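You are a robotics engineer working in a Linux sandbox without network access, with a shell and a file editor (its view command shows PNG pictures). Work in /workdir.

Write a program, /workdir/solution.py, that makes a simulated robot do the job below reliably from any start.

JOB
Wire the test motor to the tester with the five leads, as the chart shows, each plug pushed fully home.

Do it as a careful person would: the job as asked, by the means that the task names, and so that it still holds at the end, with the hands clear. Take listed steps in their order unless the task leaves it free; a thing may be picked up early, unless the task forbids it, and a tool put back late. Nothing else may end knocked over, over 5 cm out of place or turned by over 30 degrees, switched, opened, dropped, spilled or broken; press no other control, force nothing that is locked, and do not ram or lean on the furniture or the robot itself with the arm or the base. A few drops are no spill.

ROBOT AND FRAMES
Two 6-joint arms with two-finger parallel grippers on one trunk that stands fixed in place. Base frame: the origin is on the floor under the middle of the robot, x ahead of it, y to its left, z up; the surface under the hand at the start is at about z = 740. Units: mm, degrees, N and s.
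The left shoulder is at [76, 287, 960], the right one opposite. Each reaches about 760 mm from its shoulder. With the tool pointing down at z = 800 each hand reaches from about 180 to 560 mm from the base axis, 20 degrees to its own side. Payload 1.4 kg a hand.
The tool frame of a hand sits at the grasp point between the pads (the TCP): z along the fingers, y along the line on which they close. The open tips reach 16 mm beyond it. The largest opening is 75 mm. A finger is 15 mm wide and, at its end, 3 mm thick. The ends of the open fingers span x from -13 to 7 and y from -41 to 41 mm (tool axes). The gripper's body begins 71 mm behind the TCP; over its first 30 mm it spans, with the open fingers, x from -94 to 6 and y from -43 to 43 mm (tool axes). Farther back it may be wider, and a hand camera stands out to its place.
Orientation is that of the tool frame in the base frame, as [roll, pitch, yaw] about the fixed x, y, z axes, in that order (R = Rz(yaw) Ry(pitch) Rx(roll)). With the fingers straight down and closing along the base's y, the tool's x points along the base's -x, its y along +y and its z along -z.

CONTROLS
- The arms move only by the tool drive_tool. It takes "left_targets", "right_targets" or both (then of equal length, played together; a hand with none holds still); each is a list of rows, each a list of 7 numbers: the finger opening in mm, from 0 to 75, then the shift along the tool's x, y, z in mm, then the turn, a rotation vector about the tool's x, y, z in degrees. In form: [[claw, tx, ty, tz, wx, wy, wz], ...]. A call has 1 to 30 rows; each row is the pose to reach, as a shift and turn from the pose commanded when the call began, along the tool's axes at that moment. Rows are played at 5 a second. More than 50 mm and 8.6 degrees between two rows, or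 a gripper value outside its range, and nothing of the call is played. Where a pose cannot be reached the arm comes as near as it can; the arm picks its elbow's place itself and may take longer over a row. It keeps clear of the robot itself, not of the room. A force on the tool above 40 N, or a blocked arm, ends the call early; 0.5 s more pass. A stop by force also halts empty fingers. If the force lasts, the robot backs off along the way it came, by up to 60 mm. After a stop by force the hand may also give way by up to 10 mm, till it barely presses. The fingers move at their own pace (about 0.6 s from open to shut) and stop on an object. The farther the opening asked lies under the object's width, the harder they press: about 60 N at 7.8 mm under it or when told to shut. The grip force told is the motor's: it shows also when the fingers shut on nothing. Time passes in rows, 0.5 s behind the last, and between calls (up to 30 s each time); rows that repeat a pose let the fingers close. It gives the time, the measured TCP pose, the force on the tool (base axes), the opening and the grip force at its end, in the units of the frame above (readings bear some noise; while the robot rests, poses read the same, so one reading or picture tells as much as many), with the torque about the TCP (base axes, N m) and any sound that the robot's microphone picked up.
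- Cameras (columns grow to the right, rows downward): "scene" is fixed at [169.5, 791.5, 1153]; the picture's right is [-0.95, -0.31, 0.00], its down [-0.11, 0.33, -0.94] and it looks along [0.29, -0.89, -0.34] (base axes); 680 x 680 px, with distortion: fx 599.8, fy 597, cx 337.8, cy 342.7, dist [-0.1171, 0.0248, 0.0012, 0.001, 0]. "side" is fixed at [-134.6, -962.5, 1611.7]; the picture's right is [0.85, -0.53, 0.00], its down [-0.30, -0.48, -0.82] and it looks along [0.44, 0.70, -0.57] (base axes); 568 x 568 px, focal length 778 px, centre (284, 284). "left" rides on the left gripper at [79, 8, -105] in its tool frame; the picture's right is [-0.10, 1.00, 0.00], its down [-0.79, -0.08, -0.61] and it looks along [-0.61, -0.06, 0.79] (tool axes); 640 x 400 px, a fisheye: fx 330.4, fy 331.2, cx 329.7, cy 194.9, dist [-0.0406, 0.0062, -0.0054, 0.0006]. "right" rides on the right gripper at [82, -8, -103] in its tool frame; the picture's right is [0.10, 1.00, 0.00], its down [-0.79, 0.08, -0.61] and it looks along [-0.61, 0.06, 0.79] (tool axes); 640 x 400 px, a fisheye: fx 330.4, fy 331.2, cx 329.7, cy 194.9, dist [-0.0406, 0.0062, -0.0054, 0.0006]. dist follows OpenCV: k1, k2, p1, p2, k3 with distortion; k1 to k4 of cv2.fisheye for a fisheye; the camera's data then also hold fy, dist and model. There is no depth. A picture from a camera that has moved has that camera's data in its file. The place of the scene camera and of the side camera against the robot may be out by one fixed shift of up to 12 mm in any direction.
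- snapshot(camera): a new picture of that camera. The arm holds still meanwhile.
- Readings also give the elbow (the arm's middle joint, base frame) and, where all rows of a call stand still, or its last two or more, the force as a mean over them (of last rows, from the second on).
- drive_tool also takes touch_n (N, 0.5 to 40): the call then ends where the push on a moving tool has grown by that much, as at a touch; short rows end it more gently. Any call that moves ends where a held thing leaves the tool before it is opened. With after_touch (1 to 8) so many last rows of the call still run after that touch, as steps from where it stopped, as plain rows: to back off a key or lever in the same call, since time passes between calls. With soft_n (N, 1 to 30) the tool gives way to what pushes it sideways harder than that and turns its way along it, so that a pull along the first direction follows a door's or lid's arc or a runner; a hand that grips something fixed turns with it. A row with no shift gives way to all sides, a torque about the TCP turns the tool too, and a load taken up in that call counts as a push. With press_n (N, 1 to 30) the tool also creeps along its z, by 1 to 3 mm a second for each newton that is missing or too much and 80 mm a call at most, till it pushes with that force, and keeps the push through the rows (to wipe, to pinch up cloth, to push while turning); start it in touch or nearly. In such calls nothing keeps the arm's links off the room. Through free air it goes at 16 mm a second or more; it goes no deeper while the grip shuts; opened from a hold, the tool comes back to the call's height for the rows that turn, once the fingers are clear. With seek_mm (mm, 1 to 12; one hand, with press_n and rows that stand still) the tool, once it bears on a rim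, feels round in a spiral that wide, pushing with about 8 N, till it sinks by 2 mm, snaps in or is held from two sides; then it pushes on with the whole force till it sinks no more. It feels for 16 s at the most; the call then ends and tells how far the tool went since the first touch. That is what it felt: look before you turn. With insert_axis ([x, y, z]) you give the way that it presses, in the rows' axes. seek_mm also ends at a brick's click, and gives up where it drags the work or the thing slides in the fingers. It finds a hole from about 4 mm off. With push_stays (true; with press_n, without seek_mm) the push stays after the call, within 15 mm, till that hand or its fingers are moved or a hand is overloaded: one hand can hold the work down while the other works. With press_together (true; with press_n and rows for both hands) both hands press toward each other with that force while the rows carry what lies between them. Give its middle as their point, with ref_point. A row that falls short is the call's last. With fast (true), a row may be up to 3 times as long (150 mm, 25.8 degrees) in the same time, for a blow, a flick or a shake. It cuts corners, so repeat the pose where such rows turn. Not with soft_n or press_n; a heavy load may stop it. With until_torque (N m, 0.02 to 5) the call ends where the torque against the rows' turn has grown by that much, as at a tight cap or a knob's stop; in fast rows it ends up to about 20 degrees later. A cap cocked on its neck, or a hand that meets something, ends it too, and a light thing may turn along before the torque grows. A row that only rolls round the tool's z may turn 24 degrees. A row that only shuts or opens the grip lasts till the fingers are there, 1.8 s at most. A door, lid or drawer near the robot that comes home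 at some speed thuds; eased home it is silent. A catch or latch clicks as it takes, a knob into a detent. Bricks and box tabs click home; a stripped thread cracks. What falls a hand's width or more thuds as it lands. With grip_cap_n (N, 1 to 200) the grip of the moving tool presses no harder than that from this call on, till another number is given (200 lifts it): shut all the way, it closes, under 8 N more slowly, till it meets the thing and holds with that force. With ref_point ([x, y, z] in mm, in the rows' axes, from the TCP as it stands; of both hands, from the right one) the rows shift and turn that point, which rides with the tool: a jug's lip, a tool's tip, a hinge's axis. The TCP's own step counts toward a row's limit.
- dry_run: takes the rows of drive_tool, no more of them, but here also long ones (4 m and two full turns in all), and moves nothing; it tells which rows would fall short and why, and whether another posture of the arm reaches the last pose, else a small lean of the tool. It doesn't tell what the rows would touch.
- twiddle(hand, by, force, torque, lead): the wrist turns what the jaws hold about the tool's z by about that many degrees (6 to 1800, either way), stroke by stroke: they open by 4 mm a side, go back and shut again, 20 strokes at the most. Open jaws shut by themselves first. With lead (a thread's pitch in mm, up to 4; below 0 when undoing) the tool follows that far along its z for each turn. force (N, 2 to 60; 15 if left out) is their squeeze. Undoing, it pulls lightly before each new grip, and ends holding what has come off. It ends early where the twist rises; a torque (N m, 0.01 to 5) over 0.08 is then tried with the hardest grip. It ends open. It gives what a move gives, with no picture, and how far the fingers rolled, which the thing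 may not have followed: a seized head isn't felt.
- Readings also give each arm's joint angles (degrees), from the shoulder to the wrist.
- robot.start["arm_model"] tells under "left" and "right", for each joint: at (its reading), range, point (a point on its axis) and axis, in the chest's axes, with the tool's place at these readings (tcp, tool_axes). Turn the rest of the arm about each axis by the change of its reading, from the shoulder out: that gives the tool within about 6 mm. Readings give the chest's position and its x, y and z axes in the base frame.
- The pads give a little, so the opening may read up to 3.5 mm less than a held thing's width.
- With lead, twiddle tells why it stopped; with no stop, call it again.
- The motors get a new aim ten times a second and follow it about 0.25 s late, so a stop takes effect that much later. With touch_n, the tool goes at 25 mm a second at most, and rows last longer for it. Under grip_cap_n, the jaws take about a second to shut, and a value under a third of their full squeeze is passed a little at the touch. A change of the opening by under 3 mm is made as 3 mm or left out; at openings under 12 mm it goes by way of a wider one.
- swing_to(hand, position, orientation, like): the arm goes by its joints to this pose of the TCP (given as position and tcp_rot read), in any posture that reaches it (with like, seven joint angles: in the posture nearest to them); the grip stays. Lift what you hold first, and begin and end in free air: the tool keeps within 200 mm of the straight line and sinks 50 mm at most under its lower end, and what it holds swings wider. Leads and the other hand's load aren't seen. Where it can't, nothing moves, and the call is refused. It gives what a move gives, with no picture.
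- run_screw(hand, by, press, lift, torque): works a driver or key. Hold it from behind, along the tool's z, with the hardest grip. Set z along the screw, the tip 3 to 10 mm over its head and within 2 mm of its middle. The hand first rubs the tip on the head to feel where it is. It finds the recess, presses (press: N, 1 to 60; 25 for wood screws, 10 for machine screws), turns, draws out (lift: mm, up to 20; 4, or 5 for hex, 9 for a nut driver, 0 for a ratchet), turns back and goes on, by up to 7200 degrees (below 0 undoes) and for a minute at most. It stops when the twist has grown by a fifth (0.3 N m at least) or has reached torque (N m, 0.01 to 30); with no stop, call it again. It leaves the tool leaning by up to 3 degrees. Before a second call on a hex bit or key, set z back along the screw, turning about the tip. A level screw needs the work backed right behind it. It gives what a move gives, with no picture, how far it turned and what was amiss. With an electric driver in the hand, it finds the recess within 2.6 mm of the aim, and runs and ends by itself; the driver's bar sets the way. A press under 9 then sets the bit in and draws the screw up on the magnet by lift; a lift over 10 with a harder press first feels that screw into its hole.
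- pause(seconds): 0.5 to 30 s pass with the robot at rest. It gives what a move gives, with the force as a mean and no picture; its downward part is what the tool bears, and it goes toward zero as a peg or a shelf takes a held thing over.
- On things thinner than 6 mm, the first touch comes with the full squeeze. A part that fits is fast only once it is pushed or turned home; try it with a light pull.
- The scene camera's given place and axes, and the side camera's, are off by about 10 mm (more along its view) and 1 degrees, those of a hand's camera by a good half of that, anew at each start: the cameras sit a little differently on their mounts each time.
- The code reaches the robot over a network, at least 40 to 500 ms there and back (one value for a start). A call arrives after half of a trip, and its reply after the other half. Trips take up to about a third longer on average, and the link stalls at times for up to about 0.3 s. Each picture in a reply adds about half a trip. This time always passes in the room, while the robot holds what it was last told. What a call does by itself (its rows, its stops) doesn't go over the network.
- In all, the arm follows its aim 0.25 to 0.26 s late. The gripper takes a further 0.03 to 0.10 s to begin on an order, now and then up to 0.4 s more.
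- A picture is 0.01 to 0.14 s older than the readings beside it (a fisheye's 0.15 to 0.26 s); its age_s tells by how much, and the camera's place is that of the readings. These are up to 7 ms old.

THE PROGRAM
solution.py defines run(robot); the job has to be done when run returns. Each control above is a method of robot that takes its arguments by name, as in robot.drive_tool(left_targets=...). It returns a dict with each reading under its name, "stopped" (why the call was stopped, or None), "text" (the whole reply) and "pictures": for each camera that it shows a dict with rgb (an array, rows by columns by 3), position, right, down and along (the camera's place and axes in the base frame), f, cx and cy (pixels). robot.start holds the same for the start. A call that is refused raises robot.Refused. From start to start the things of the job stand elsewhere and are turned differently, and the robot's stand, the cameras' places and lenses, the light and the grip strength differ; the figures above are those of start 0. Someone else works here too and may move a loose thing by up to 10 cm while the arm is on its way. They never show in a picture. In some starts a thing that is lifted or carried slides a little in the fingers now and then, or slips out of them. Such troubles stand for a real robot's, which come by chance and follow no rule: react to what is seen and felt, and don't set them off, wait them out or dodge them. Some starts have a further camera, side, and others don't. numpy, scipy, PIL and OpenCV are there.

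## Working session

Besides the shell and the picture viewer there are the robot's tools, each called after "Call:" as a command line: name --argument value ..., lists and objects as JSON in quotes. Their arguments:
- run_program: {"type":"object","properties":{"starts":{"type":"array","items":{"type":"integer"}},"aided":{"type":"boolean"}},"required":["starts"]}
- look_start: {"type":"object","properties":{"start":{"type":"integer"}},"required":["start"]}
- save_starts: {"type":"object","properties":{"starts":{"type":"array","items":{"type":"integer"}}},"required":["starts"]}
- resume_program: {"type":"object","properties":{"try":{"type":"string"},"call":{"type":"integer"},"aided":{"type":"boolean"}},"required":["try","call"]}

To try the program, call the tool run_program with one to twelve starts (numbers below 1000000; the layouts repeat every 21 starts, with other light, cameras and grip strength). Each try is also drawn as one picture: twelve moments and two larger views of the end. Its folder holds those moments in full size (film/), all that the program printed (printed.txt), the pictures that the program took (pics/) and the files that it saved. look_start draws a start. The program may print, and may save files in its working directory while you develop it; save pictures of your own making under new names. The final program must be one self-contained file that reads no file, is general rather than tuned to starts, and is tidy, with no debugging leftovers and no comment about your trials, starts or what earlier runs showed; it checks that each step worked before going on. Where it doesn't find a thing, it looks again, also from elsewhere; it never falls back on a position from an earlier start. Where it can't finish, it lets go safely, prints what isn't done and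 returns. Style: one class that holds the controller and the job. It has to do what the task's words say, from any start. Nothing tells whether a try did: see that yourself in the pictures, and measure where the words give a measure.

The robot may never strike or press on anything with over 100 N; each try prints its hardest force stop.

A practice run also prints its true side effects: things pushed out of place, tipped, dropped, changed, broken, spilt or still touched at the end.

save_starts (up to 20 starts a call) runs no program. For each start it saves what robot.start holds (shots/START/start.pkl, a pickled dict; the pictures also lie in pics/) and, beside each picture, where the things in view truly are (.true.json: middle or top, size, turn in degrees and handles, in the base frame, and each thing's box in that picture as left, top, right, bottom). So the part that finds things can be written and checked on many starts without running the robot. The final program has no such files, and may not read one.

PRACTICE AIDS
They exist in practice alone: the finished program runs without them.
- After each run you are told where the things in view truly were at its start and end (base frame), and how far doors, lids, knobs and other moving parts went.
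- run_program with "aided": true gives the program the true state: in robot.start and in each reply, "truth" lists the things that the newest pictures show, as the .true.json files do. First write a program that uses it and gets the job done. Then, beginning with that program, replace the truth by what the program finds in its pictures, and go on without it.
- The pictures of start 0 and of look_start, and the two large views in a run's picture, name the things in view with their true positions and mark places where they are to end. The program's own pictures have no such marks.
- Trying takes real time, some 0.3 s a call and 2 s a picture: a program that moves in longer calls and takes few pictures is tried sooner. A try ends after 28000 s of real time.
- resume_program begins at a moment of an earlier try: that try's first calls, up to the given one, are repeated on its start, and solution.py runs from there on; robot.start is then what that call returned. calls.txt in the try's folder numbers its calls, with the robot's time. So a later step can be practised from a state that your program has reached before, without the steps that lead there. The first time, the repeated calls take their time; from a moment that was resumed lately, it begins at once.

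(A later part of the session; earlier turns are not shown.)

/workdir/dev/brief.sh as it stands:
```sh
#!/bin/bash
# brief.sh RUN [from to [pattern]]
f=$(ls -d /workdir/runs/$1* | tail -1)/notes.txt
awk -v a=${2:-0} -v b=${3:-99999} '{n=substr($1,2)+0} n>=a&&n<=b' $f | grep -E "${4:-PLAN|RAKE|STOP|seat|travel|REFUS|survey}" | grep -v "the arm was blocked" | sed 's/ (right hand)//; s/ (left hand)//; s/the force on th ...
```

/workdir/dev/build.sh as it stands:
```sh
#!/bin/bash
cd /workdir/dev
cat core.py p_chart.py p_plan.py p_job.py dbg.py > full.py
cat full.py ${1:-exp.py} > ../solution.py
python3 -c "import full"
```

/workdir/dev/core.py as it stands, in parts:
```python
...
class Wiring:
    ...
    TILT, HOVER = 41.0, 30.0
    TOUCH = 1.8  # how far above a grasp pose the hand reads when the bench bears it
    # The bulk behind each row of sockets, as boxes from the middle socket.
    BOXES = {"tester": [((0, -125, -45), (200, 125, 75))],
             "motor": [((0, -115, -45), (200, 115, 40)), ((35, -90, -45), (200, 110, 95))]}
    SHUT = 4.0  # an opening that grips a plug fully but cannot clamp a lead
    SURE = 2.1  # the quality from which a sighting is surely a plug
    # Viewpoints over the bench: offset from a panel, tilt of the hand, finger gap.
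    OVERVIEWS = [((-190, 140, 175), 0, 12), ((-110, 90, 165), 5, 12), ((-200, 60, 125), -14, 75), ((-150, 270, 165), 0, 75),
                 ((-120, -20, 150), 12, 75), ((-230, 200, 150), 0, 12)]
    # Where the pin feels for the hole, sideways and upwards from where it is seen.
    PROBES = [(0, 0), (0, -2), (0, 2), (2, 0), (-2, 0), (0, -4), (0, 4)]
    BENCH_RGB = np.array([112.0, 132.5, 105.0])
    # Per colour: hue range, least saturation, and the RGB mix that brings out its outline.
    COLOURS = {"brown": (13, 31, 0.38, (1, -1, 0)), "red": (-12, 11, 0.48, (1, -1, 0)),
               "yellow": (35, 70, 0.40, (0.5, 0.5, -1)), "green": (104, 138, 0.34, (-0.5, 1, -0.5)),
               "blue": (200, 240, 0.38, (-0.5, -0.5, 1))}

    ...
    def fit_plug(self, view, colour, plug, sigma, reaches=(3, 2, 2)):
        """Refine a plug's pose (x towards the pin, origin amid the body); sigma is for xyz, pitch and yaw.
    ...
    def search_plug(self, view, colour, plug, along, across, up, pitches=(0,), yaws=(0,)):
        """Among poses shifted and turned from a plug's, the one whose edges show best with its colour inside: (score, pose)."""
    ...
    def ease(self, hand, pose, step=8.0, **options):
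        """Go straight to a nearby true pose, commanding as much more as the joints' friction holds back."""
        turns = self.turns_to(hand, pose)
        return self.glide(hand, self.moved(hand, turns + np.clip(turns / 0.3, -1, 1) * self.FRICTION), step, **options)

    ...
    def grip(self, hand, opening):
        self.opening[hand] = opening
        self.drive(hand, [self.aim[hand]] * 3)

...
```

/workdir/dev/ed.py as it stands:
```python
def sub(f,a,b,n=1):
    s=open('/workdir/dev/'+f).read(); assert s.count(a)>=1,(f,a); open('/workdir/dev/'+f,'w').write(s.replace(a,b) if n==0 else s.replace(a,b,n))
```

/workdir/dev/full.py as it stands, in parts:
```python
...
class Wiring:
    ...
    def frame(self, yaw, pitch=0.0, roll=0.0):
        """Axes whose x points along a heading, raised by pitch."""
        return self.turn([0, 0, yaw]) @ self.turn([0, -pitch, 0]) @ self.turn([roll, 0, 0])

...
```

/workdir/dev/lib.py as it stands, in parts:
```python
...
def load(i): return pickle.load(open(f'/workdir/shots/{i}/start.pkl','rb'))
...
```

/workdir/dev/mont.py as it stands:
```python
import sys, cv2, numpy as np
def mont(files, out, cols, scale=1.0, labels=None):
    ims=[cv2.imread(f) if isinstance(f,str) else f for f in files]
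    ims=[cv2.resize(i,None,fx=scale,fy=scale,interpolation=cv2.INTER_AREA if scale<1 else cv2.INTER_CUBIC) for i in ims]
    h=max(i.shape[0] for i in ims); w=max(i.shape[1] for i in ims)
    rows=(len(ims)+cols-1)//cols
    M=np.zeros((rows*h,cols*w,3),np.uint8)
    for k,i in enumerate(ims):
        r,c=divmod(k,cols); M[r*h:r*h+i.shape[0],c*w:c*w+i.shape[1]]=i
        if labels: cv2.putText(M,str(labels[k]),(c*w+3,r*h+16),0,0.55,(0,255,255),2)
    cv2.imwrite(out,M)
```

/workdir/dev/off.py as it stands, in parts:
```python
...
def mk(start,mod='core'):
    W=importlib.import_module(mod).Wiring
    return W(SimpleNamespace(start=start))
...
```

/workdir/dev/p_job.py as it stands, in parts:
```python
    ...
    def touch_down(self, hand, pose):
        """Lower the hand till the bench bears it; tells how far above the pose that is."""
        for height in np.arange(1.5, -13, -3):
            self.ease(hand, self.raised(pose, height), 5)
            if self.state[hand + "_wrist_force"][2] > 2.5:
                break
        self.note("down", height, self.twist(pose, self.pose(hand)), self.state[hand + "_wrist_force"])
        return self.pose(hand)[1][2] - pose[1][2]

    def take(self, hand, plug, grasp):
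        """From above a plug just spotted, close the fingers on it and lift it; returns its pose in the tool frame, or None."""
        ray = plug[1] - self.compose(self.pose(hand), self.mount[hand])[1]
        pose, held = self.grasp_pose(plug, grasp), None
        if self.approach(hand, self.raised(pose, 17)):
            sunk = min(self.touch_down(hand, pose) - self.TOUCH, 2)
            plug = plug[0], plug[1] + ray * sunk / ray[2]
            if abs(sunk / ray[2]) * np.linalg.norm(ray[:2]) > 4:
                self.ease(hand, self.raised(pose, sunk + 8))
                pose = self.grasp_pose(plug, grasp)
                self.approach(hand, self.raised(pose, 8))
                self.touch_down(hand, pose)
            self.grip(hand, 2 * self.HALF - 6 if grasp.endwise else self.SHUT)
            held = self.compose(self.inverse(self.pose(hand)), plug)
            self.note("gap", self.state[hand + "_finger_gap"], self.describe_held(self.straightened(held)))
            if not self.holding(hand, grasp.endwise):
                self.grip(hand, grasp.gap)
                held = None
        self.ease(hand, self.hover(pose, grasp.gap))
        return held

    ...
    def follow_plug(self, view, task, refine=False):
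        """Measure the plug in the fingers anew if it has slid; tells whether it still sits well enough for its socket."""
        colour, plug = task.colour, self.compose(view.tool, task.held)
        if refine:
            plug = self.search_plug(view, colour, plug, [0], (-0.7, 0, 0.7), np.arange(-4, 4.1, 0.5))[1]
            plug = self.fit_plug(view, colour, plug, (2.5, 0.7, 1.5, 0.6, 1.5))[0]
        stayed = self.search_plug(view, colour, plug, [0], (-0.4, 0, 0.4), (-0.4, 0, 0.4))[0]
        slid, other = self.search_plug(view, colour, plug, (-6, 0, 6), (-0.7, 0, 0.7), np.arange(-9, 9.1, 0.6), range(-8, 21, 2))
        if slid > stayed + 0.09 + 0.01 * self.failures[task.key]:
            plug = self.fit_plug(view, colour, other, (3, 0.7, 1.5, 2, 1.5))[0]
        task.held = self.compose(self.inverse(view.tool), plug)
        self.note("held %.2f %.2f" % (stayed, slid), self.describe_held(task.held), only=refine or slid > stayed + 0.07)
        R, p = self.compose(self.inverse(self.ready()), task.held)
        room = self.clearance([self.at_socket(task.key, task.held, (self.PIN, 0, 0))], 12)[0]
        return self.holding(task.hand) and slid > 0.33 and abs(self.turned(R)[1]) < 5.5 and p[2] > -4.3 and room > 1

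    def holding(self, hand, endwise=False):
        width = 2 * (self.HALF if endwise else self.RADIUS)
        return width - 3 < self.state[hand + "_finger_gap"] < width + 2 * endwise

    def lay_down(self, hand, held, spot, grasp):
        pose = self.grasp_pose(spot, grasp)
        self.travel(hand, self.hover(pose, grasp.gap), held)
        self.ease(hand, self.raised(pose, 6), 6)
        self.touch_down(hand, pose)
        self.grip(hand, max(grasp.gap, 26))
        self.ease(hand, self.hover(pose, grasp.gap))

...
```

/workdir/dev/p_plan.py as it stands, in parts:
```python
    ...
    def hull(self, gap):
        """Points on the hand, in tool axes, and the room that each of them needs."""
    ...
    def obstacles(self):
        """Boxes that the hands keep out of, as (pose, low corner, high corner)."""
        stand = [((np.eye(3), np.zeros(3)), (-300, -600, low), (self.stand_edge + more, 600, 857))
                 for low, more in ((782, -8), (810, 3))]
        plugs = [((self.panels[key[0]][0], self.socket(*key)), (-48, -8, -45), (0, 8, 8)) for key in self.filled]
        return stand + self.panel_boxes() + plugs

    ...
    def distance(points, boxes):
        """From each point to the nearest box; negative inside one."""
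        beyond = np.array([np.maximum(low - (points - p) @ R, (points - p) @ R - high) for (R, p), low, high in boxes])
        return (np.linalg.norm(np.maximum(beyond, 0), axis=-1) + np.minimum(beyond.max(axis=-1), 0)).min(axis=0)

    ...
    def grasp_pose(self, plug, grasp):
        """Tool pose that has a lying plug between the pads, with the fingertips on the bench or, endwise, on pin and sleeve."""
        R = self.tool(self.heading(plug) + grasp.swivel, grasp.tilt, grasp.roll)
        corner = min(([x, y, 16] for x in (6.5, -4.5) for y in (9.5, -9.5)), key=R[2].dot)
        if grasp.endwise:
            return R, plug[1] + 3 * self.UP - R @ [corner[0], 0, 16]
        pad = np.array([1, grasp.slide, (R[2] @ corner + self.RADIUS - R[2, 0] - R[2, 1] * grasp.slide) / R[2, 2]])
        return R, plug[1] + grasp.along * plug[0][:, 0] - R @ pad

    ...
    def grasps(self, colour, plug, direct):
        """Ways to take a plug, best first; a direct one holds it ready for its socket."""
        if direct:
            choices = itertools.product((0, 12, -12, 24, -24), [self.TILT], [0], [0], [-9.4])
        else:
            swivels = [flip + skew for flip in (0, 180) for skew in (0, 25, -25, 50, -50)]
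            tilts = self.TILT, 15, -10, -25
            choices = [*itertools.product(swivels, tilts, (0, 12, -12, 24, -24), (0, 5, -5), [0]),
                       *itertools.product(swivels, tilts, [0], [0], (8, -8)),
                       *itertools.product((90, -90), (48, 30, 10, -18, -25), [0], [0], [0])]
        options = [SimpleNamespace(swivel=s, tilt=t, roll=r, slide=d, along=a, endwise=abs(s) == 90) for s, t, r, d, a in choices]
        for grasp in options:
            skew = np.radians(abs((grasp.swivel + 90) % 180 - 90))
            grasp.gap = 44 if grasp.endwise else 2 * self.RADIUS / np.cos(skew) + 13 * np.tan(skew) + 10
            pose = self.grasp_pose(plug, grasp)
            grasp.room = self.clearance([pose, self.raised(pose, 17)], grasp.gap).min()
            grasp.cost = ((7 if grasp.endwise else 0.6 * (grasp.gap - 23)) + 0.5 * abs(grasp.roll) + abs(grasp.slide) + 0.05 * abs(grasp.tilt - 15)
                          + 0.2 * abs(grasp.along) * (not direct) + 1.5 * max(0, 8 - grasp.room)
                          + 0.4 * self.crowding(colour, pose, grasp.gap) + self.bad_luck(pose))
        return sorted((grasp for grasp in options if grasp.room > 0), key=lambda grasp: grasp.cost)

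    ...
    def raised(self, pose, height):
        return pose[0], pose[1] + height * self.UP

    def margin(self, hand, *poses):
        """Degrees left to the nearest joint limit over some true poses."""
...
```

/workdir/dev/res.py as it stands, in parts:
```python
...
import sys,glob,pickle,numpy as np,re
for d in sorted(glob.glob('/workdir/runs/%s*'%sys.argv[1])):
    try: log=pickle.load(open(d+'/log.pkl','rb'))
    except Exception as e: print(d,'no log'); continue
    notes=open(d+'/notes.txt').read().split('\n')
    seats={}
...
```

View /workdir/view/a.png

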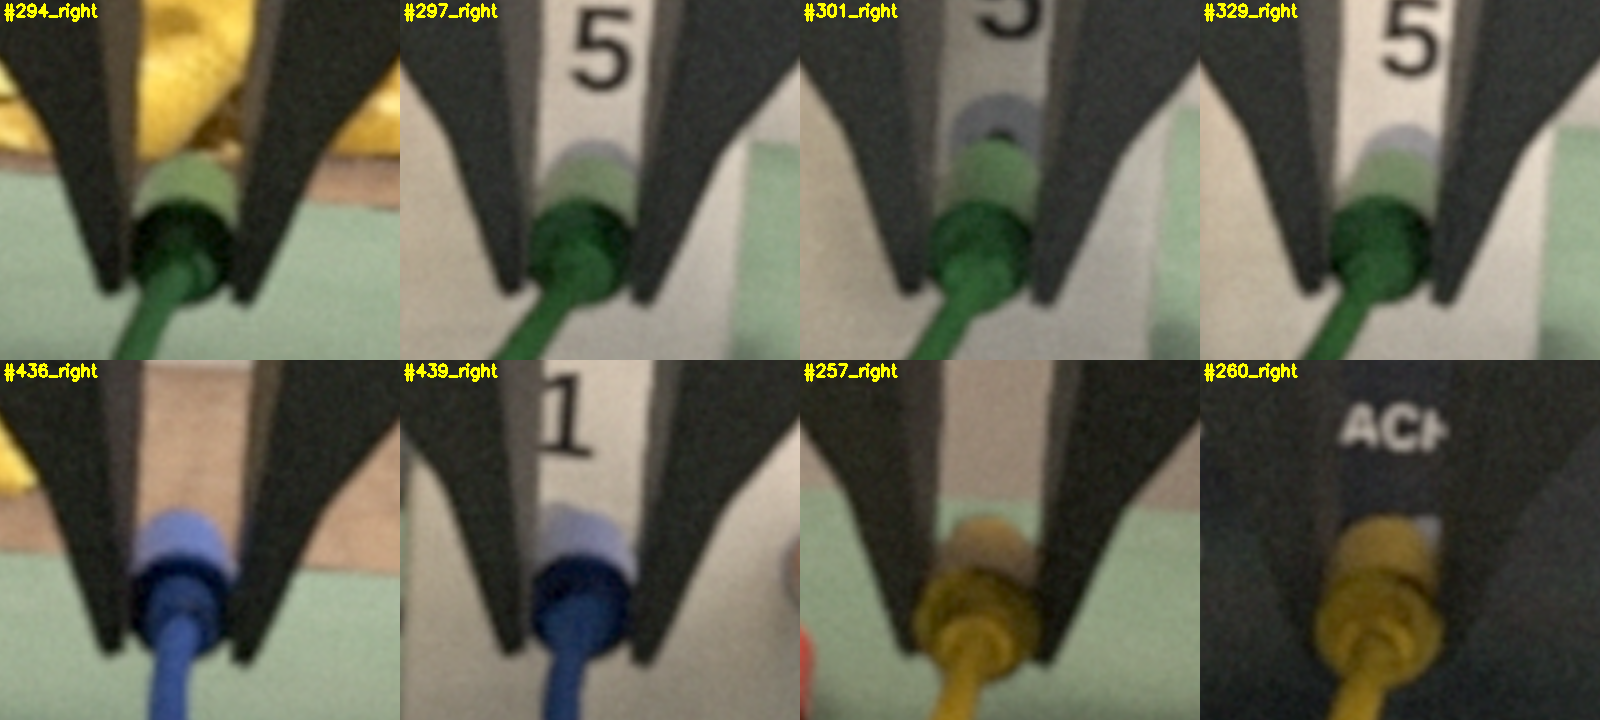

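```bash
cd /workdir/dev; cat > grasps.py <<'E'
"""grasps.py RUNPREFIX [all]: one line per direct grasp"""
import sys,glob,re,numpy as np
num=r'(-?[\d.]+)'
for d in sorted(glob.glob('/workdir/runs/%s*'%sys.argv[1])):
    L=open(d+'/notes.txt').read().split('\n'); bias={}
    for l in L:
        m=re.match(r'#\d+ seat \((\w+) (\d)\) \w+ \S+ \d+ (\S+) \S+ \((\S+) (\S+) .*T\((\S+) (\S+) (\S+)',l)
        if m and float(m[3])>.6: bias[m[1][0]+m[2]]=float(m[4])-float(m[6])
    idx=[i for i,l in enumerate(L) if ' PLAN ' in l or 'MARK' in l]+[len(L)]
    for a,b in zip(idx,idx[1:]):
        m=re.match(r'#(\d+) PLAN (\w+) \((\w+) (\d)\) (\w+) \{(\S+) (\S+) .*\} (\S+)',L[a])
        if not m: continue
        seg=L[a+1:b]; key=m[3][0]+m[4]; f=lambda p:[l for l in seg if ' '+p+' ' in l]
        arr=lambda l:[float(x) for x in re.findall(r'\[([^\]]*)\]',l)[0].split()]
        o='%s #%s %s %s %s sw%s'%(d.split('_')[-1][5:],m[1],m[2][:3],key,m[5][0],m[6].replace('.0',''))
        if m[8]!='None':
            g=f('gap'); 
            if len(sys.argv)>2 or not g or not(10.5<float(g[0].split()[2])<12.5 or 27.5<float(g[0].split()[2])<31): print(o,'SHIFT t',m[7],g[0].split()[2] if g else [l.split(' ',1)[1][:40] for l in seg[:2]])
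            continue
        g,h,s,p,st=f('gap'),f('held'),f('sight'),f('press'),f('seat')
        if g: o+=' gap%s pred %.0f'%(g[0].split()[2],arr(g[0])[0])
        else: o+=' '+' '.join(l.split(' ',1)[1][:70] for l in seg[:2])
        if h: o+=' ref %.0f/%.1f'%(arr(h[0])[0],arr(h[0])[2])
        if s and h and key in bias and 'T(' in s[0]:
            e=re.search(r'\((\S+) \S+ (\S+) y.*T\((\S+) \S+ (\S+) t(\d+)',s[0]); o+=' true %.0f dz%.0f t%s'%(arr(h[0])[0]+float(e[3])+bias[key]-float(e[1]),float(e[4])-float(e[2]),e[5])
        o+=' s%d p%d'%(len(s),len(p))+' SNAP'*any('SNAP' in l for l in p)+' seat '*bool(st)+','.join(l.split()[8] for l in st)+' STOP'*any('force' in l for l in f('STOP'))
        if h and not st: o+=' | '+h[-1].split(' ',2)[2]
        if len(sys.argv)>2 or len(st)!=1 or len(p)>3 or 'STOP' in o: print(o)
E
python3 grasps.py 028 | cut -c1-150; python3 grasps.py 028 all | grep -o "pred.*dz[-0-9]*" | awk '{split($4,a,"/"); print $6-$2, $6-a[1], $6}' | python3 -c "
import sys,numpy as np
a=np.loadtxt(sys.stdin); print(len(a),a.mean(0),a.std(0),a.min(0),a.max(0))"
```

```text
23 #248 yel t4 r sw0 gap11.4 pred 8 ref 9/5.0 true 9 dz0 t91 s7 p5 SNAP seat 0.1
23 #285 gre m4 r sw12 gap11.4 pred 14 ref 15/5.1 true 18 dz-1 t90 s3 p0 | 0.53 0.63 [24.5 -0.1 -0.7] [ -0.6 -11.7]
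23 #316 gre m4 r sw0 gap11.4 pred 16 ref 19/4.6 true 19 dz0 t90 s1 p0 | 0.57 0.68 [27.4 0.3 -0.7] [ 0.5 -10.9]
23 #427 blu m0 r sw0 gap11.4 pred 15 ref 17/4.8 true 18 dz0 t90 s1 p0 | 0.62 0.72 [28.7 0.2 -0.9] [ 0.2 -11.4]
23 #458 blu m0 r sw0 gap11.6 pred 14 ref 17/4.2 true 16 dz0 t90 s2 p4 SNAP seat 2.0,-0.4
23 #552 yel m2 r sw0 gap11.4 pred 16 ref 18/5.0 true 17 dz0 t90 s5 p4 SNAP seat 4.7,0.5
24 #122 blu m0 r sw-24 gap11.6 pred 6 ref 10/5.7 true 16 dz-2 t91 s6 p2 | 0.61 0.72 [18.2 0.2 5. ] [0.4 7.3]
24 #178 blu m0 r sw0 gap11.6 pred 15 ref 20/2.8 s0 p0 | 0.60 0.74 [19.5 0.8 2.8] [ 1.7 -10.6]
26 #141 yel m2 r sw0 gap11.7 pred 10 ref 13/2.1 true 15 dz0 t90 s5 p2 | 0.64 0.73 [19.2 0.8 2.4] [1.7 7.7]
26 #293 yel m2 r sw0 gap11.7 pred 14 ref 17/5.2 true 12 dz1 t88 s4 p4 SNAP seat 5.6,0.2
26 #331 gre m4 r sw0 gap11.4 pred 13 ref 14/4.9 true 14 dz0 t90 s4 p4 SNAP seat 5.9,0.1
26 #460 red m3 r sw0 gap11.4 pred 11 ref 15/4.3 true 13 dz0 t90 s5 p3 SNAP seat 0.2 STOP
27 #32 bro t0 r sw0 SHIFT t 15.0 3.7
27 #323 yel t3 l sw-12 gap11.5 pred 7 ref 9/5.5 true 7 dz0 t93 s5 p4 SNAP seat 5.4,1.1
35 #56 gre t2 l sw-90 SHIFT t 48.0 38.7
35 #147 bro m1 r sw0 gap11.6 pred 14 ref 16/4.7 true 14 dz1 t89 s3 p5 SNAP seat 7.9,1.7,-0.1
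35 #221 red m3 r sw0 gap11.6 pred 12 ref 15/4.3 true 13 dz1 t90 s3 p4 SNAP seat 2.0,-0.3
35 #315 blu m0 r sw0 gap11.6 pred 11 ref 14/4.5 true 12 dz0 t90 s4 p4 SNAP seat 4.3,-0.6
35 #353 gre m4 r sw12 gap11.6 pred 10 ref 12/4.5 true 12 dz1 t90 s1 p0 | 0.58 0.71 [18.1 0.2 0.3] [ 0.7 -10.3]
35 #382 gre m4 r sw0 gap11.6 pred 9 ref 12/4.8 true 11 dz1 t90 s1 p0 | 0.58 0.68 [16.4 0. 0.6] [ -0.2 -10.7]
35 #434 gre m4 r sw0 gap11.6 pred 12 ref 13/4.2 true 11 dz1 t89 s2 p0 | 0.54 0.66 [18.8 0.1 -0. ] [ 0.2 -10.6]
35 #464 yel m2 r sw0 gap11.6 pred 14 ref 14/4.5 true 12 dz1 t89 s2 p4 SNAP seat 4.3,-0.4
37 #124 bro t0 l sw-90 SHIFT t 48.0 23.7
37 #204 bro m1 r sw0 gap11.5 pred 10 ref 13/3.5 true 6 dz-76 t90 s1 p0 | right row 6 (right hand): the held thing left the tool
37 #225 bro m1 r sw0 gap11.5 pred 12 ref 16/3.5 true 12 dz0 t90 s9 p5 SNAP seat -0.2
37 #266 blu t1 r sw0 gap11.5 pred 11 ref 9/3.9 true 6 dz1 t91 s5 p5 SNAP seat 0.7
37 #302 red m3 r sw12 gap11.5 pred 7 ref 7/4.9 true 7 dz-1 t92 s3 p4 SNAP seat 6.1,-0.3
37 #425 blu m0 r sw0 gap11.5 pred 10 ref 11/4.1 true 8 dz-1 t91 s7 p5 SNAP seat -0.3
68 [-0.04411765 -1.64705882 10.91176471] [2.64816154 2.07764506 3.68516619] [-7. -7.  1.] [10.  6. 20.]
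```

```bash
cd /workdir/dev; P="sight|press|seat|STOP"; sed -i 's/ | grep -v "the arm was blocked"/ | grep -v "${X:-the arm was blocked}"/' brief.sh; export X=zzz W=128; ./brief.sh 028_start23 566 588 "$P"; echo; ./brief.sh 028_start35 160 195 "$P"; echo; ./brief.sh 028_start35 325 350 "$P"; echo; ./brief.sh 028_start37 310 335 "$P"
```

```text
#566 sight 6 True tip [-4.7 0.1 -0.8] bias [-0.2 0.3 1.5 -0. 0.2 0.2] (408 -282 784 y1 p-0.5) T(398 -286 784 t90)
#568 sight 6 True tip [-2.2 -0.5 -0.7] bias [-0.3 0.4 1.9 -0. 0.4 0.2] (411 -282 784 y0 p-0.2) T(400 -287 784 t91)
#570 sight 6 True tip [-3.4 -1.1 0.4] bias [-0.4 0.6 2. 0. 0.6 0.2] (410 -283 785 y1 p0.2) T(399 -287 785 t91)
#572 sight 6 True tip [-3.9 0.8 -1. ] bias [-0.5 0.3 2.4 0. 0.8 0.3] (409 -282 784 y1 p-0.3) T(399 -286 783 t91)
#573 press (6 3.5) tip [5.7 0.2 1.2] 
#574 press (12 8) tip [12.8 -0. 3.6] 
#575 STOP right row 7: the arm was blocked
#575 press ((18.83685565078479) 24) tip [11.8 -0.4 1.9] 
#578 seat (motor 2) yellow 20 5 0.75 4.7 (424 -282 785 y1 p0) T(414 -287 785 t91)
#584 STOP right row 11: the arm was blocked
#584 press ((17.296543632527893) 24) tip [16. 0.6 2.3] SNAP
#587 seat (motor 2) yellow 20 5 0.77 0.5 (429 -282 785 y1 p0) T(419 -287 785 t90)

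#161 sight 9 False tip [-20.4 -2.3 10.4] bias [ 1.9 -0.6 0.6 0.1 -0.1 0.1] (490 -197 795 y-1 p0.7) T(480 -194 796 t89)
#163 sight 10 True tip [-5.3 -1.6 -1.6] bias [1.3 0.7 1.3 0. 0. 0.4] (505 -196 784 y-0 p-0.3) T(495 -194 784 t89)
#165 sight 10 True tip [-2.9 -0.3 -0.1] bias [1.4 0.7 1.7 0.1 0.1 0.4] (508 -195 785 y-0 p-0.1) T(497 -192 786 t89)
#166 press (6 3.5) tip [ 7.5 -0.4 0.8] 
#167 press (12 8) tip [13.6 -0.9 2.3] 
#168 STOP right row 7: the arm was blocked
#168 press ((19.608709570881146) 24) tip [11.3 0.2 0.4] 
#171 seat (motor 1) brown 20 9 0.72 7.9 (519 -195 785 y-0 p0) T(511 -192 784 t92)
#177 STOP right row 11: the arm was blocked
#177 press ((14.09834062468766) 24) tip [14. -0.5 3.2] 
#180 seat (motor 1) brown 20 9 0.71 1.7 (525 -195 785 y-0 p0) T(517 -192 785 t90)
#186 STOP right row 11: the arm was blocked
#186 press ((20.800677186345638) 26) tip [16.9 0. 1.6] SNAP
#189 seat (motor 1) brown 20 9 0.72 -0.1 (527 -195 785 y-0 p0) T(519 -192 785 t90)

#328 sight 7 False tip [-19.7 -3. 11. ] bias [ 1.4 -0.2 0.7 0. -0.1 0.1] (491 -152 796 y-1 p0.8) T(481 -150 796 t90)
#330 sight 8 True tip [-5.1 -1.2 -1.3] bias [ 1.4 0.8 1.6 -0. 0.1 0.3] (506 -151 784 y-0 p-0.5) T(495 -149 785 t89)
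#332 sight 8 True tip [-2.7 -0.4 -0.5] bias [ 1.2 0.8 1.7 -0.1 0.2 0.3] (508 -150 784 y-1 p0.2) T(498 -148 785 t90)
#334 sight 8 True tip [-2.4 -0.5 0.5] bias [ 1.5 0.8 1.7 -0.1 0.2 0.2] (508 -150 786 y-0 p-0.2) T(498 -148 786 t89)
#335 press (6 3.5) tip [ 7. -0.8 0.3] 
#336 press (12 8) tip [14.9 -1. 1.2] 
#337 STOP right row 7: the arm was blocked
#337 press ((20.939835600651442) 24) tip [14.6 -0.7 0.2] 
#340 seat (motor 0) blue 20 7 0.73 4.3 (523 -150 785 y-0 p0) T(514 -147 785 t91)
#346 STOP right row 11: the arm was blocked
#346 press ((17.696819241407926) 24) tip [17.1 -0.2 1.7] SNAP
#349 seat (motor 0) blue 20 7 0.74 -0.6 (527 -150 785 y-0 p0) T(519 -147 785 t90)

#314 sight 7 False tip [-20.7 3.5 9.9] bias [-0.1 0.7 0.9 0.2 0. 0.1] (485 -281 795 y-1 p0.5) T(482 -279 794 t92)
#316 sight 8 True tip [-4.4 -0.2 -0.5] bias [-0.3 1.1 1.6 0.2 0.2 0.1] (502 -285 785 y-0 p-0.4) T(499 -283 784 t92)
#318 sight 8 True tip [-3.3 -0.3 0.1] bias [-0.4 1.3 1.5 0.2 0.3 0. ] (503 -285 785 y-0 p0.1) T(500 -283 784 t92)
#319 press (6 3.5) tip [4.4 0.5 0.2] 
#320 press (12 8) tip [11. -0.3 0.8] 
#321 STOP right row 7: the arm was blocked
#321 press ((16.973085221588626) 24) tip [ 9.6 0.6 -0.1] 
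#324 seat (motor 3) red 20 8 0.74 6.1 (516 -285 785 y-0 p0) T(513 -282 785 t91)
#330 STOP right row 11: the arm was blocked
#330 press ((15.896824758973786) 24) tip [16.7 0.7 3.1] SNAP
#333 seat (motor 3) red 20 8 0.74 -0.3 (522 -285 785 y-0 p0) T(519 -282 785 t90)
```

```bash
cd /workdir/dev; unset X; export W=150; grep -h "STOP.*force" ../runs/028*/notes.txt | cut -c1-100; ./brief.sh 028_start26 460 483 "PLAN|spot|down|gap|STOP|sight|travel|press"; echo; ./brief.sh 028_start35 56 80 "PLAN|spot|down|gap|STOP|travel"; echo; ./brief.sh 028_start37 124 150 "PLAN|spot|down|gap|STOP|travel"; echo; ./brief.sh 028_start27 32 60 "PLAN|spot|down|gap|STOP|travel";echo; ./brief.sh 028_start24 32 260 "PLAN|spot|gap|STOP|travel"
```

```text
#165 STOP right row 6 (right hand): the force on the tool passed its limit at 40 N 
#468 STOP right row 6 (right hand): the force on the tool passed its limit at 40 N 
#51 STOP right row 1 (right hand): the force on the tool passed its limit at 40 N 
#460 PLAN red (motor 3) right {0 41 0 0 -9.4 0 23 10.7 4.9} None False
#464 spot 0.75 0.79 46 (245 -444 746 y-81 p1.8) T(254 -445 747 t90)
#468 STOP right row 6: force at 40 N 
#468 down 1.5 [-3.7 1.1 2.4 0.2 0.7 -0. ] [-1.4 1.1 4.6]
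#469 gap 11.4 [11.1 0. 4.6] [0. 0.2]
#474 sight 5 False tip [-22.2 -1.6 5.7] bias [ 0.5 0.3 -0.1 0.1 -0.2 -0.2] (373 -279 791 y-0 p0.4) T(379 -284 791 t90)
#476 sight 5 True tip [-3.8 0.3 -0.8] bias [ 0.5 0.5 0.9 0.1 -0.1 0.2] (391 -277 784 y1 p-0.3) T(398 -283 784 t90)
#478 sight 5 True tip [-4.1 -1.1 -1.1] bias [0.8 0.6 1.1 0.1 0.1 0.1] (391 -278 784 y0 p-0.3) T(398 -284 784 t90)
#480 sight 5 True tip [-3.2 0. -0.5] bias [0.6 0.6 1.2 0.1 0.3 0.1] (392 -277 785 y0 p-0.2) T(399 -283 784 t90)
#482 sight 4 False tip [-2.4 0.3 1.6] bias [ 0.1 1. 1.2 0.1 0.4 -0.1] (393 -277 786 y0 p0.6) T(400 -283 786 t91)
#483 press (6 3.5) tip [5.9 1.4 0.6] 

#56 PLAN green (tester 2) left {-90 48 0 0 0 1 44 15.1 8.7} (([469.4 9.6 746.5]) (87.03063717076988)) False
#60 spot 0.67 0.85 92 (511 70 746 y89 p-0.1) T(499 76 746 t90)
#66 down -10.5 [ 4.4 -2.2 -1.8 -0.5 -1.2 0.1] [-1.1 0.6 3.3]
#72 down -7.5 [ 2.1 -1.4 -2.7 -0.2 -0.7 0.1] [-1.3 0.2 2.6]
#73 gap 38.7 [-2.1 0. 0.2] [ 0. 40.8]
#79 PLAN green (tester 2) left {205 41 12 0 0 0 30.4 10.5 11.8} (([469.4 11.9 746.5]) (88.66809740580983)) False

#124 PLAN brown (tester 0) left {-90 48 0 0 0 1 44 14.2 9.9} (([465.2 143.4 746.5]) (86.9046986755422)) False
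#128 spot 0.67 0.92 80 (516 146 746 y92 p0.9) T(507 151 747 t90)
#134 down -10.5 [ 5. -0.9 -4.2 -0.4 -1.3 0.1] [0.3 -0.7 1.9]
#137 down 1.5 [-2.7 -0.8 12.7 -0.3 -0.2 -0.1] [-18.6 6.6 11.4]
#138 gap 23.7 [ -0.5 0. -14.1] [180. 44.]
#148 PLAN brown (tester 0) left {0 -25 0 0 8 0 23 2.8 12.5} (([465.2 145.3 746.5]) (87.67059067209061)) False

#32 PLAN brown (tester 0) right {0 15 -24 -5 0 0 23 2.7 25.7} (([451.1 91.8 746.5]) (86.88313345749499)) False
#36 spot 0.69 0.90 83 (519 98 746 y87 p-0.3) T(523 103 746 t90)
#38 down 1.5 [-1.9 2.4 16.8 0.2 -0.2 0.1] [-1.9 -0.8 3.3]
#39 gap 3.7 [ 4.2 0. -1.8] [ 0. 26.4]
#45 PLAN brown (tester 0) left {180 15 24 5 0 0 23 7.2 18.6} (([451.1 149.6 746.5]) (92.28558544384792)) False
#49 spot 0.64 0.88 64 (516 93 744 y90 p0.5) T(520 103 746 t90)
#51 down 1.5 [-1.3 -0.1 2.9 0.3 0.2 0. ] [-1.3 -0.1 4.2]
#52 gap 10.8 [3.8 0. 0.4] [180. -26.1]
#57 down -1.5 [ 1.5 -0.4 4.5 -0.1 -0.5 0. ] [-2.5 0.7 6.8]

#36 PLAN red (motor 3) right {90 -25 0 0 0 1 44 0.4 26.9} (([ 257.7 -443. 746.5]) (-94.22498857750686)) False
#40 spot 0.74 0.97 90 (175 -445 745 y-95 p-0.2) T(183 -443 746 t90)
#46 gap 29 [15. 0. 11.5] [180. 2.1]
#57 PLAN blue (motor 0) right {90 -18 0 0 0 1 44 11 8.7} (([ 277.7 -289.3 746.5]) (-61.54377512722695)) False
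#61 spot 0.72 0.98 85 (207 -352 744 y-92 p-0.2) T(212 -351 747 t90)
#64 gap 28.9 [14.1 0. 7.7] [180. 29.]
#74 PLAN red (tester 3) left {-25 -25 0 0 0 0 30.4 11.7 8.8} (([257.7 122.2 746.5]) (82.75793572413322)) False
#78 spot 0.69 0.90 87 (218 92 744 y83 p-0.5) T(218 97 747 t90)
#83 gap 11.8 [3.2 0. 6.5] [ 0. 66.5]
#93 PLAN green (motor 4) right {12 41 0 0 -9.4 0 26.1 10.1 3.1} None False
#97 spot 0.66 0.69 54 (376 -397 743 y-94 p1.1) T(380 -387 746 t90)
#101 gap 11.6 [13.1 0. 4.7] [0. 0.1]
#122 PLAN blue (motor 0) right {-24 41 0 0 -9.4 0 30 13.7 9.9} None False
#126 spot 0.69 0.80 61 (283 -292 747 y-42 p-0.1) T(288 -291 747 t88)
#131 gap 11.6 [6.3 0. 5.6] [0. 0.9]
#159 PLAN blue (motor 0) right {0 15 0 0 8 0 23 10.1 1.7} (([ 357.7 -200.1 746.5]) (-51.36942512930966)) False
#163 spot 0.72 0.88 96 (285 -304 743 y-51 p-0.4) T(288 -299 747 t88)
#165 STOP right row 6: force at 40 N 
#167 gap 11.8 [-3.5 0. 3.3] [ 0. 26.9]
#178 PLAN blue (motor 0) right {0 41 0 0 -9.4 0 23 15.1 1.3} None False
#182 spot 0.73 0.78 47 (364 -209 747 y-14 p-1.9) T(366 -207 747 t85)
#185 gap 11.6 [15.1 0. 4.8] [0. 0.1]
#197 PLAN blue (motor 0) left {0 41 0 0 8 0 23 20.9 4.7} (([ 357.7 -178.6 746.5]) (-14.827868540911679)) False
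#201 spot 0.68 0.67 48 (373 -211 746 y-14 p-1.5) T(371 -205 747 t85)
#206 gap 11.6 [-5.7 0. 4.8] [ 0. -0.2]
#216 PLAN yellow (tester 4) right {0 41 0 0 -9.4 0 23 21.2 1.3} None False
#220 spot 0.78 0.79 54 (278 41 746 y98 p1) T(279 41 746 t90)
#225 gap 11.6 [11.3 0. 4.7] [0. 0.]
#242 PLAN red (motor 3) right {0 41 0 0 -9.4 0 23 19.3 4.9} None False
#246 spot 0.76 0.75 43 (265 -420 746 y-81 p1.5) T(269 -415 747 t90)
#249 gap 11.6 [12.3 0. 4.9] [ 0. -0.]
```

```bash
cd /workdir/dev; cat > t30.py <<'E'
from off import *
w=mk(load(2),'full'); w.panels={'tester':(np.eye(3),np.array([432,-15,785.])),'motor':(np.eye(3),np.array([432,-288,785.]))}
for hd,sw in ((90,-90),(60,-90),(60,-75)):
  for tilt in (-20,-25,-29,-33):
    o=[]
    for x in (185,175,165):
        g=SimpleNamespace(swivel=sw,tilt=tilt,roll=0,slide=0,along=0,endwise=True); R,p=w.grasp_pose((w.frame(hd),np.array([x,100,746.5])),g)
        pts,room=w.hull(44); W=pts@R.T+p; d=np.minimum(np.where(pts[:,2]<-20,W[:,2]-740,99),w.distance(W,w.obstacles()))-room; i=d.argmin()
        o.append('%d: %.0f %s m%.0f'%(x,d[i],pts[i].round().astype(int),w.margin('left',(R,p))))
    print(hd,sw,tilt,*o,sep=' | ')
for run,n in (('028_start26',468),('028_start24',165),('028_start35',51)):
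    log={e[0]:e for e in pickle.load(open(glob.glob('/workdir/runs/%s*'%run)[0]+'/log.pkl','rb'))}
    for k in (n-1,n,n+1):
        r=log[k][3]
        if 'right_position' in r: print(run,k,log[k][1],r['right_position'],r['right_joint angles'],r['right_wrist_force'],np.round(log[k][2].get('right_targets',[[0]])[-1],1))
    print(log[n][3]['stopped'])
E
python3 t30.py
```

```text
90 | -90 | -20 | 185: 11 [  32    8 -108] m49 | 175: 1 [  6  43 -45] m50 | 165: -5 [  6  47 -55] m48
90 | -90 | -25 | 185: 14 [  43    8 -108] m45 | 175: 7 [  6  43 -45] m46 | 165: -2 [  6  43 -45] m48
90 | -90 | -29 | 185: 17 [  79    8 -105] m41 | 175: 10 [  6  30 -13] m43 | 165: 1 [  6  43 -45] m44
90 | -90 | -33 | 185: 17 [-48  31 -20] m37 | 175: 12 [  6  30 -13] m39 | 165: 3 [  6  30 -13] m40
60 | -90 | -20 | 185: -10 [  6 -47 -55] m42 | 175: -16 [  6 -43 -71] m43 | 165: -26 [  6 -43 -71] m44
60 | -90 | -25 | 185: -5 [  6 -47 -55] m36 | 175: -11 [  6 -47 -55] m37 | 165: -20 [  6 -43 -71] m38
60 | -90 | -29 | 185: -1 [  6 -47 -55] m31 | 175: -10 [  6 -47 -55] m33 | 165: -15 [  6 -43 -71] m34
60 | -90 | -33 | 185: 2 [  6 -43 -45] m27 | 175: -7 [  6 -47 -55] m28 | 165: -11 [  6 -38 -34] m29
60 | -75 | -20 | 185: 0 [  6 -43 -45] m45 | 175: -8 [  6 -47 -55] m46 | 165: -14 [  6 -43 -71] m47
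60 | -75 | -25 | 185: 5 [  6 -43 -45] m40 | 175: -2 [  6 -43 -45] m41 | 165: -11 [  6 -47 -55] m42
60 | -75 | -29 | 185: 9 [  6 -43 -45] m35 | 175: -0 [  6 -43 -45] m37 | 165: -7 [  6 -34 -24] m38
60 | -75 | -33 | 185: 13 [  6 -43 -45] m31 | 175: 4 [  6 -43 -45] m33 | 165: -5 [  6 -34 -24] m34
028_start26 467 drive_tool [246.9, -429.4, 776.7] [-15.9, 4.4, 0.0, 163.1, -9.5, 128.0, 57.9] [-0.6, -0.1, -0.1] [ 23.    4.9 -10.2  -0.3   1.    0.7  -1.1]
028_start26 468 drive_tool [243.6, -428.2, 762.1] [-15.9, 9.7, 0.0, 164.0, -14.9, 128.0, 58.0] [-1.4, 1.1, 4.6] [23.  13.5 -0.8 11.7 -0.2  0.6 -0.3]
028_start26 469 drive_tool [244.3, -428.3, 762.3] [-15.9, 9.7, 0.0, 164.0, -15.1, 128.0, 58.0] [0.2, 0.2, -0.6] [4. 0. 0. 0. 0. 0. 0.]
stopped in row 6 (right hand): the force on the tool passed its limit at 40 N (the readings are from after the stop); the commanded pose is now the measured one
028_start24 164 drive_tool [288.8, -300.8, 772.9] [-1.0, 9.4, 0.0, 147.9, 12.1, 100.0, 47.4] [0.5, 0.5, 0.5] [ 23.   17.4 -24.3  15.6   1.1  -0.5  -1.2]
028_start24 165 drive_tool [285.4, -300.1, 757.4] [-0.9, 13.0, 0.0, 149.2, 7.6, 99.9, 47.4] [-0.6, -0.9, 2.2] [23.   7.7 -0.5 16.3  0.2  0.8  0.2]
028_start24 166 drive_tool [285.8, -300.6, 756.9] [-0.9, 13.5, 0.0, 148.6, 8.1, 100.0, 47.4] [-2.9, 0.6, 11.3] [23.  -4.8  3.1  6.2  0.1 -0.9  0.5]
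stopped in row 6 (right hand): the force on the tool passed its limit at 40 N (the readings are from after the stop); the commanded pose is now the measured one
028_start35 50 drive_tool [454.4, -381.6, 758.8] [-15.2, 31.2, 0.0, 125.8, -4.1, 95.2, 65.3] [-2.0, 0.7, 4.1] [ 4.   0.8 -0.9  2.8  0.  -0.2 -0.1]
028_start35 51 drive_tool [456.0, -380.8, 758.1] [-15.1, 31.5, 0.0, 125.5, -4.1, 95.2, 65.3] [-0.6, 0.7, 2.1] [26.  0.  0.  0.  0.  0.  0.]
028_start35 52 drive_tool [452.2, -381.4, 783.6] [-15.3, 26.6, 0.0, 124.6, 2.5, 95.1, 65.3] [-0.6, 0.4, 0.5] [ 26.  -11.5  13.2 -30.   -0.2   0.1   0.4]
stopped in row 1 (right hand): the force on the tool passed its limit at 40 N (the readings are from after the stop); the commanded pose is now the measured one
```

```bash
cd /workdir/dev; cat > e5.py <<'E'
from ed import sub
P,J,C='p_plan.py','p_job.py','core.py'
sub(C,'((-200, 60, 125), -14, 75)','((-175, 90, 105), -28, 75)')
sub(C,'((-230, 200, 150), 0, 12)]','((-165, 220, 120), -24, 12)]')
sub(P,'''*itertools.product((90, -90), (48, 30, 10, -18, -25), [0], [0], [0])]''','''*itertools.product((90, -90, 75, -75, 105, -105), (46, 30, 10, -20, -27, -33), [0], [0], [0])]''')
sub(P,'endwise=abs(s) == 90) for','endwise=70 < abs(s) < 110)\n                   for')
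sub(P,'''            grasp.gap = 44 if grasp.endwise else 2 * self.RADIUS / np.cos(skew) + 13 * np.tan(skew) + 10
''','''            grasp.gap = 44 if grasp.endwise else 2 * self.RADIUS / np.cos(skew) + 13 * np.tan(skew) + 10
            awkward = 7 + 18 * np.cos(skew) + 0.2 * max(0, grasp.tilt - 10) if grasp.endwise else 0.6 * (grasp.gap - 23)
''')
sub(P,'((7 if grasp.endwise else 0.6 * (grasp.gap - 23)) + ','(awkward + ')
sub(P,'return R, plug[1] + 3 * self.UP - R','return R, plug[1] + plug[0] @ [1, 0, 3] - R')
sub(J,'for height in np.arange(1.5, -13, -3):','for height in np.arange(4.5, -13, -3):')
sub(J,'''            sunk = min(self.touch_down(hand, pose) - self.TOUCH, 2)
            plug = plug[0], plug[1] + ray * sunk / ray[2]
            if abs(sunk / ray[2]) * np.linalg.norm(ray[:2]) > 4:
                self.ease(hand, self.raised(pose, sunk + 8))
                pose = self.grasp_pose(plug, grasp)
                self.approach''','''            sunk = min(self.touch_down(hand, pose) - self.TOUCH, 2) * (not grasp.endwise)
            plug = plug[0], plug[1] + ray * sunk / ray[2]
            pose = self.grasp_pose(plug, grasp)
            if not grasp.endwise and abs((self.pose(hand)[1] - pose[1]) @ plug[0][:, 0]) > 4.5:
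                self.ease(hand, self.raised(self.pose(hand), 7))
                self.approach''')
sub(J,'''        return width - 3 < self.state[hand + "_finger_gap"] < width + 2 * endwise''','''        return width - 3 < self.state[hand + "_finger_gap"] < width + 12 * endwise''')
sub(J,'''        self.grip(hand, max(grasp.gap, 26))
''','''        self.opening[hand] = max(grasp.gap, 26)
        self.ease(hand, self.raised(self.pose(hand), 3))
''')
sub(J,'''            plug = self.search_plug(view, colour, plug, [0], (-0.7, 0, 0.7), np.arange(-4, 4.1, 0.5))[1]
            plug = self.fit_plug(view, colour, plug, (2.5, 0.7, 1.5, 0.6, 1.5))[0]
''','''            plug = self.search_plug(view, colour, plug, range(-7, 8), (-0.7, 0, 0.7), [0])[1]
            plug = self.fit_plug(view, colour, plug, (2.5, 0.7, 0.6, 0.6, 1.5))[0]
''')
sub(J,'range(-8, 21, 2))','range(-2, 21, 2))')
E
python3 e5.py; grep -n "def grasps" -A26 p_plan.py | tail -17; ./build.sh
```

```text
79-        options = [SimpleNamespace(swivel=s, tilt=t, roll=r, slide=d, along=a, endwise=70 < abs(s) < 110)
80-                   for s, t, r, d, a in choices]
81-        for grasp in options:
82-            skew = np.radians(abs((grasp.swivel + 90) % 180 - 90))
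83-            grasp.gap = 44 if grasp.endwise else 2 * self.RADIUS / np.cos(skew) + 13 * np.tan(skew) + 10
84-            awkward = 7 + 18 * np.cos(skew) + 0.2 * max(0, grasp.tilt - 10) if grasp.endwise else 0.6 * (grasp.gap - 23)
85-            pose = self.grasp_pose(plug, grasp)
86-            grasp.room = self.clearance([pose, self.raised(pose, 17)], grasp.gap).min()
87-            grasp.cost = (awkward + 0.5 * abs(grasp.roll) + abs(grasp.slide) + 0.05 * abs(grasp.tilt - 15)
88-                          + 0.2 * abs(grasp.along) * (not direct) + 1.5 * max(0, 8 - grasp.room)
89-                          + 0.4 * self.crowding(colour, pose, grasp.gap) + self.bad_luck(pose))
90-        return sorted((grasp for grasp in options if grasp.room > 0), key=lambda grasp: grasp.cost)
91-
92-    def bad_luck(self, pose):
93-        """What it costs that grasps like this one have failed."""
94-        return sum(7 * np.exp(-np.sum((self.twist(pose, failed) / [15, 15, 15, 30, 30, 30]) ** 2)) for failed in self.missed)
95-
```

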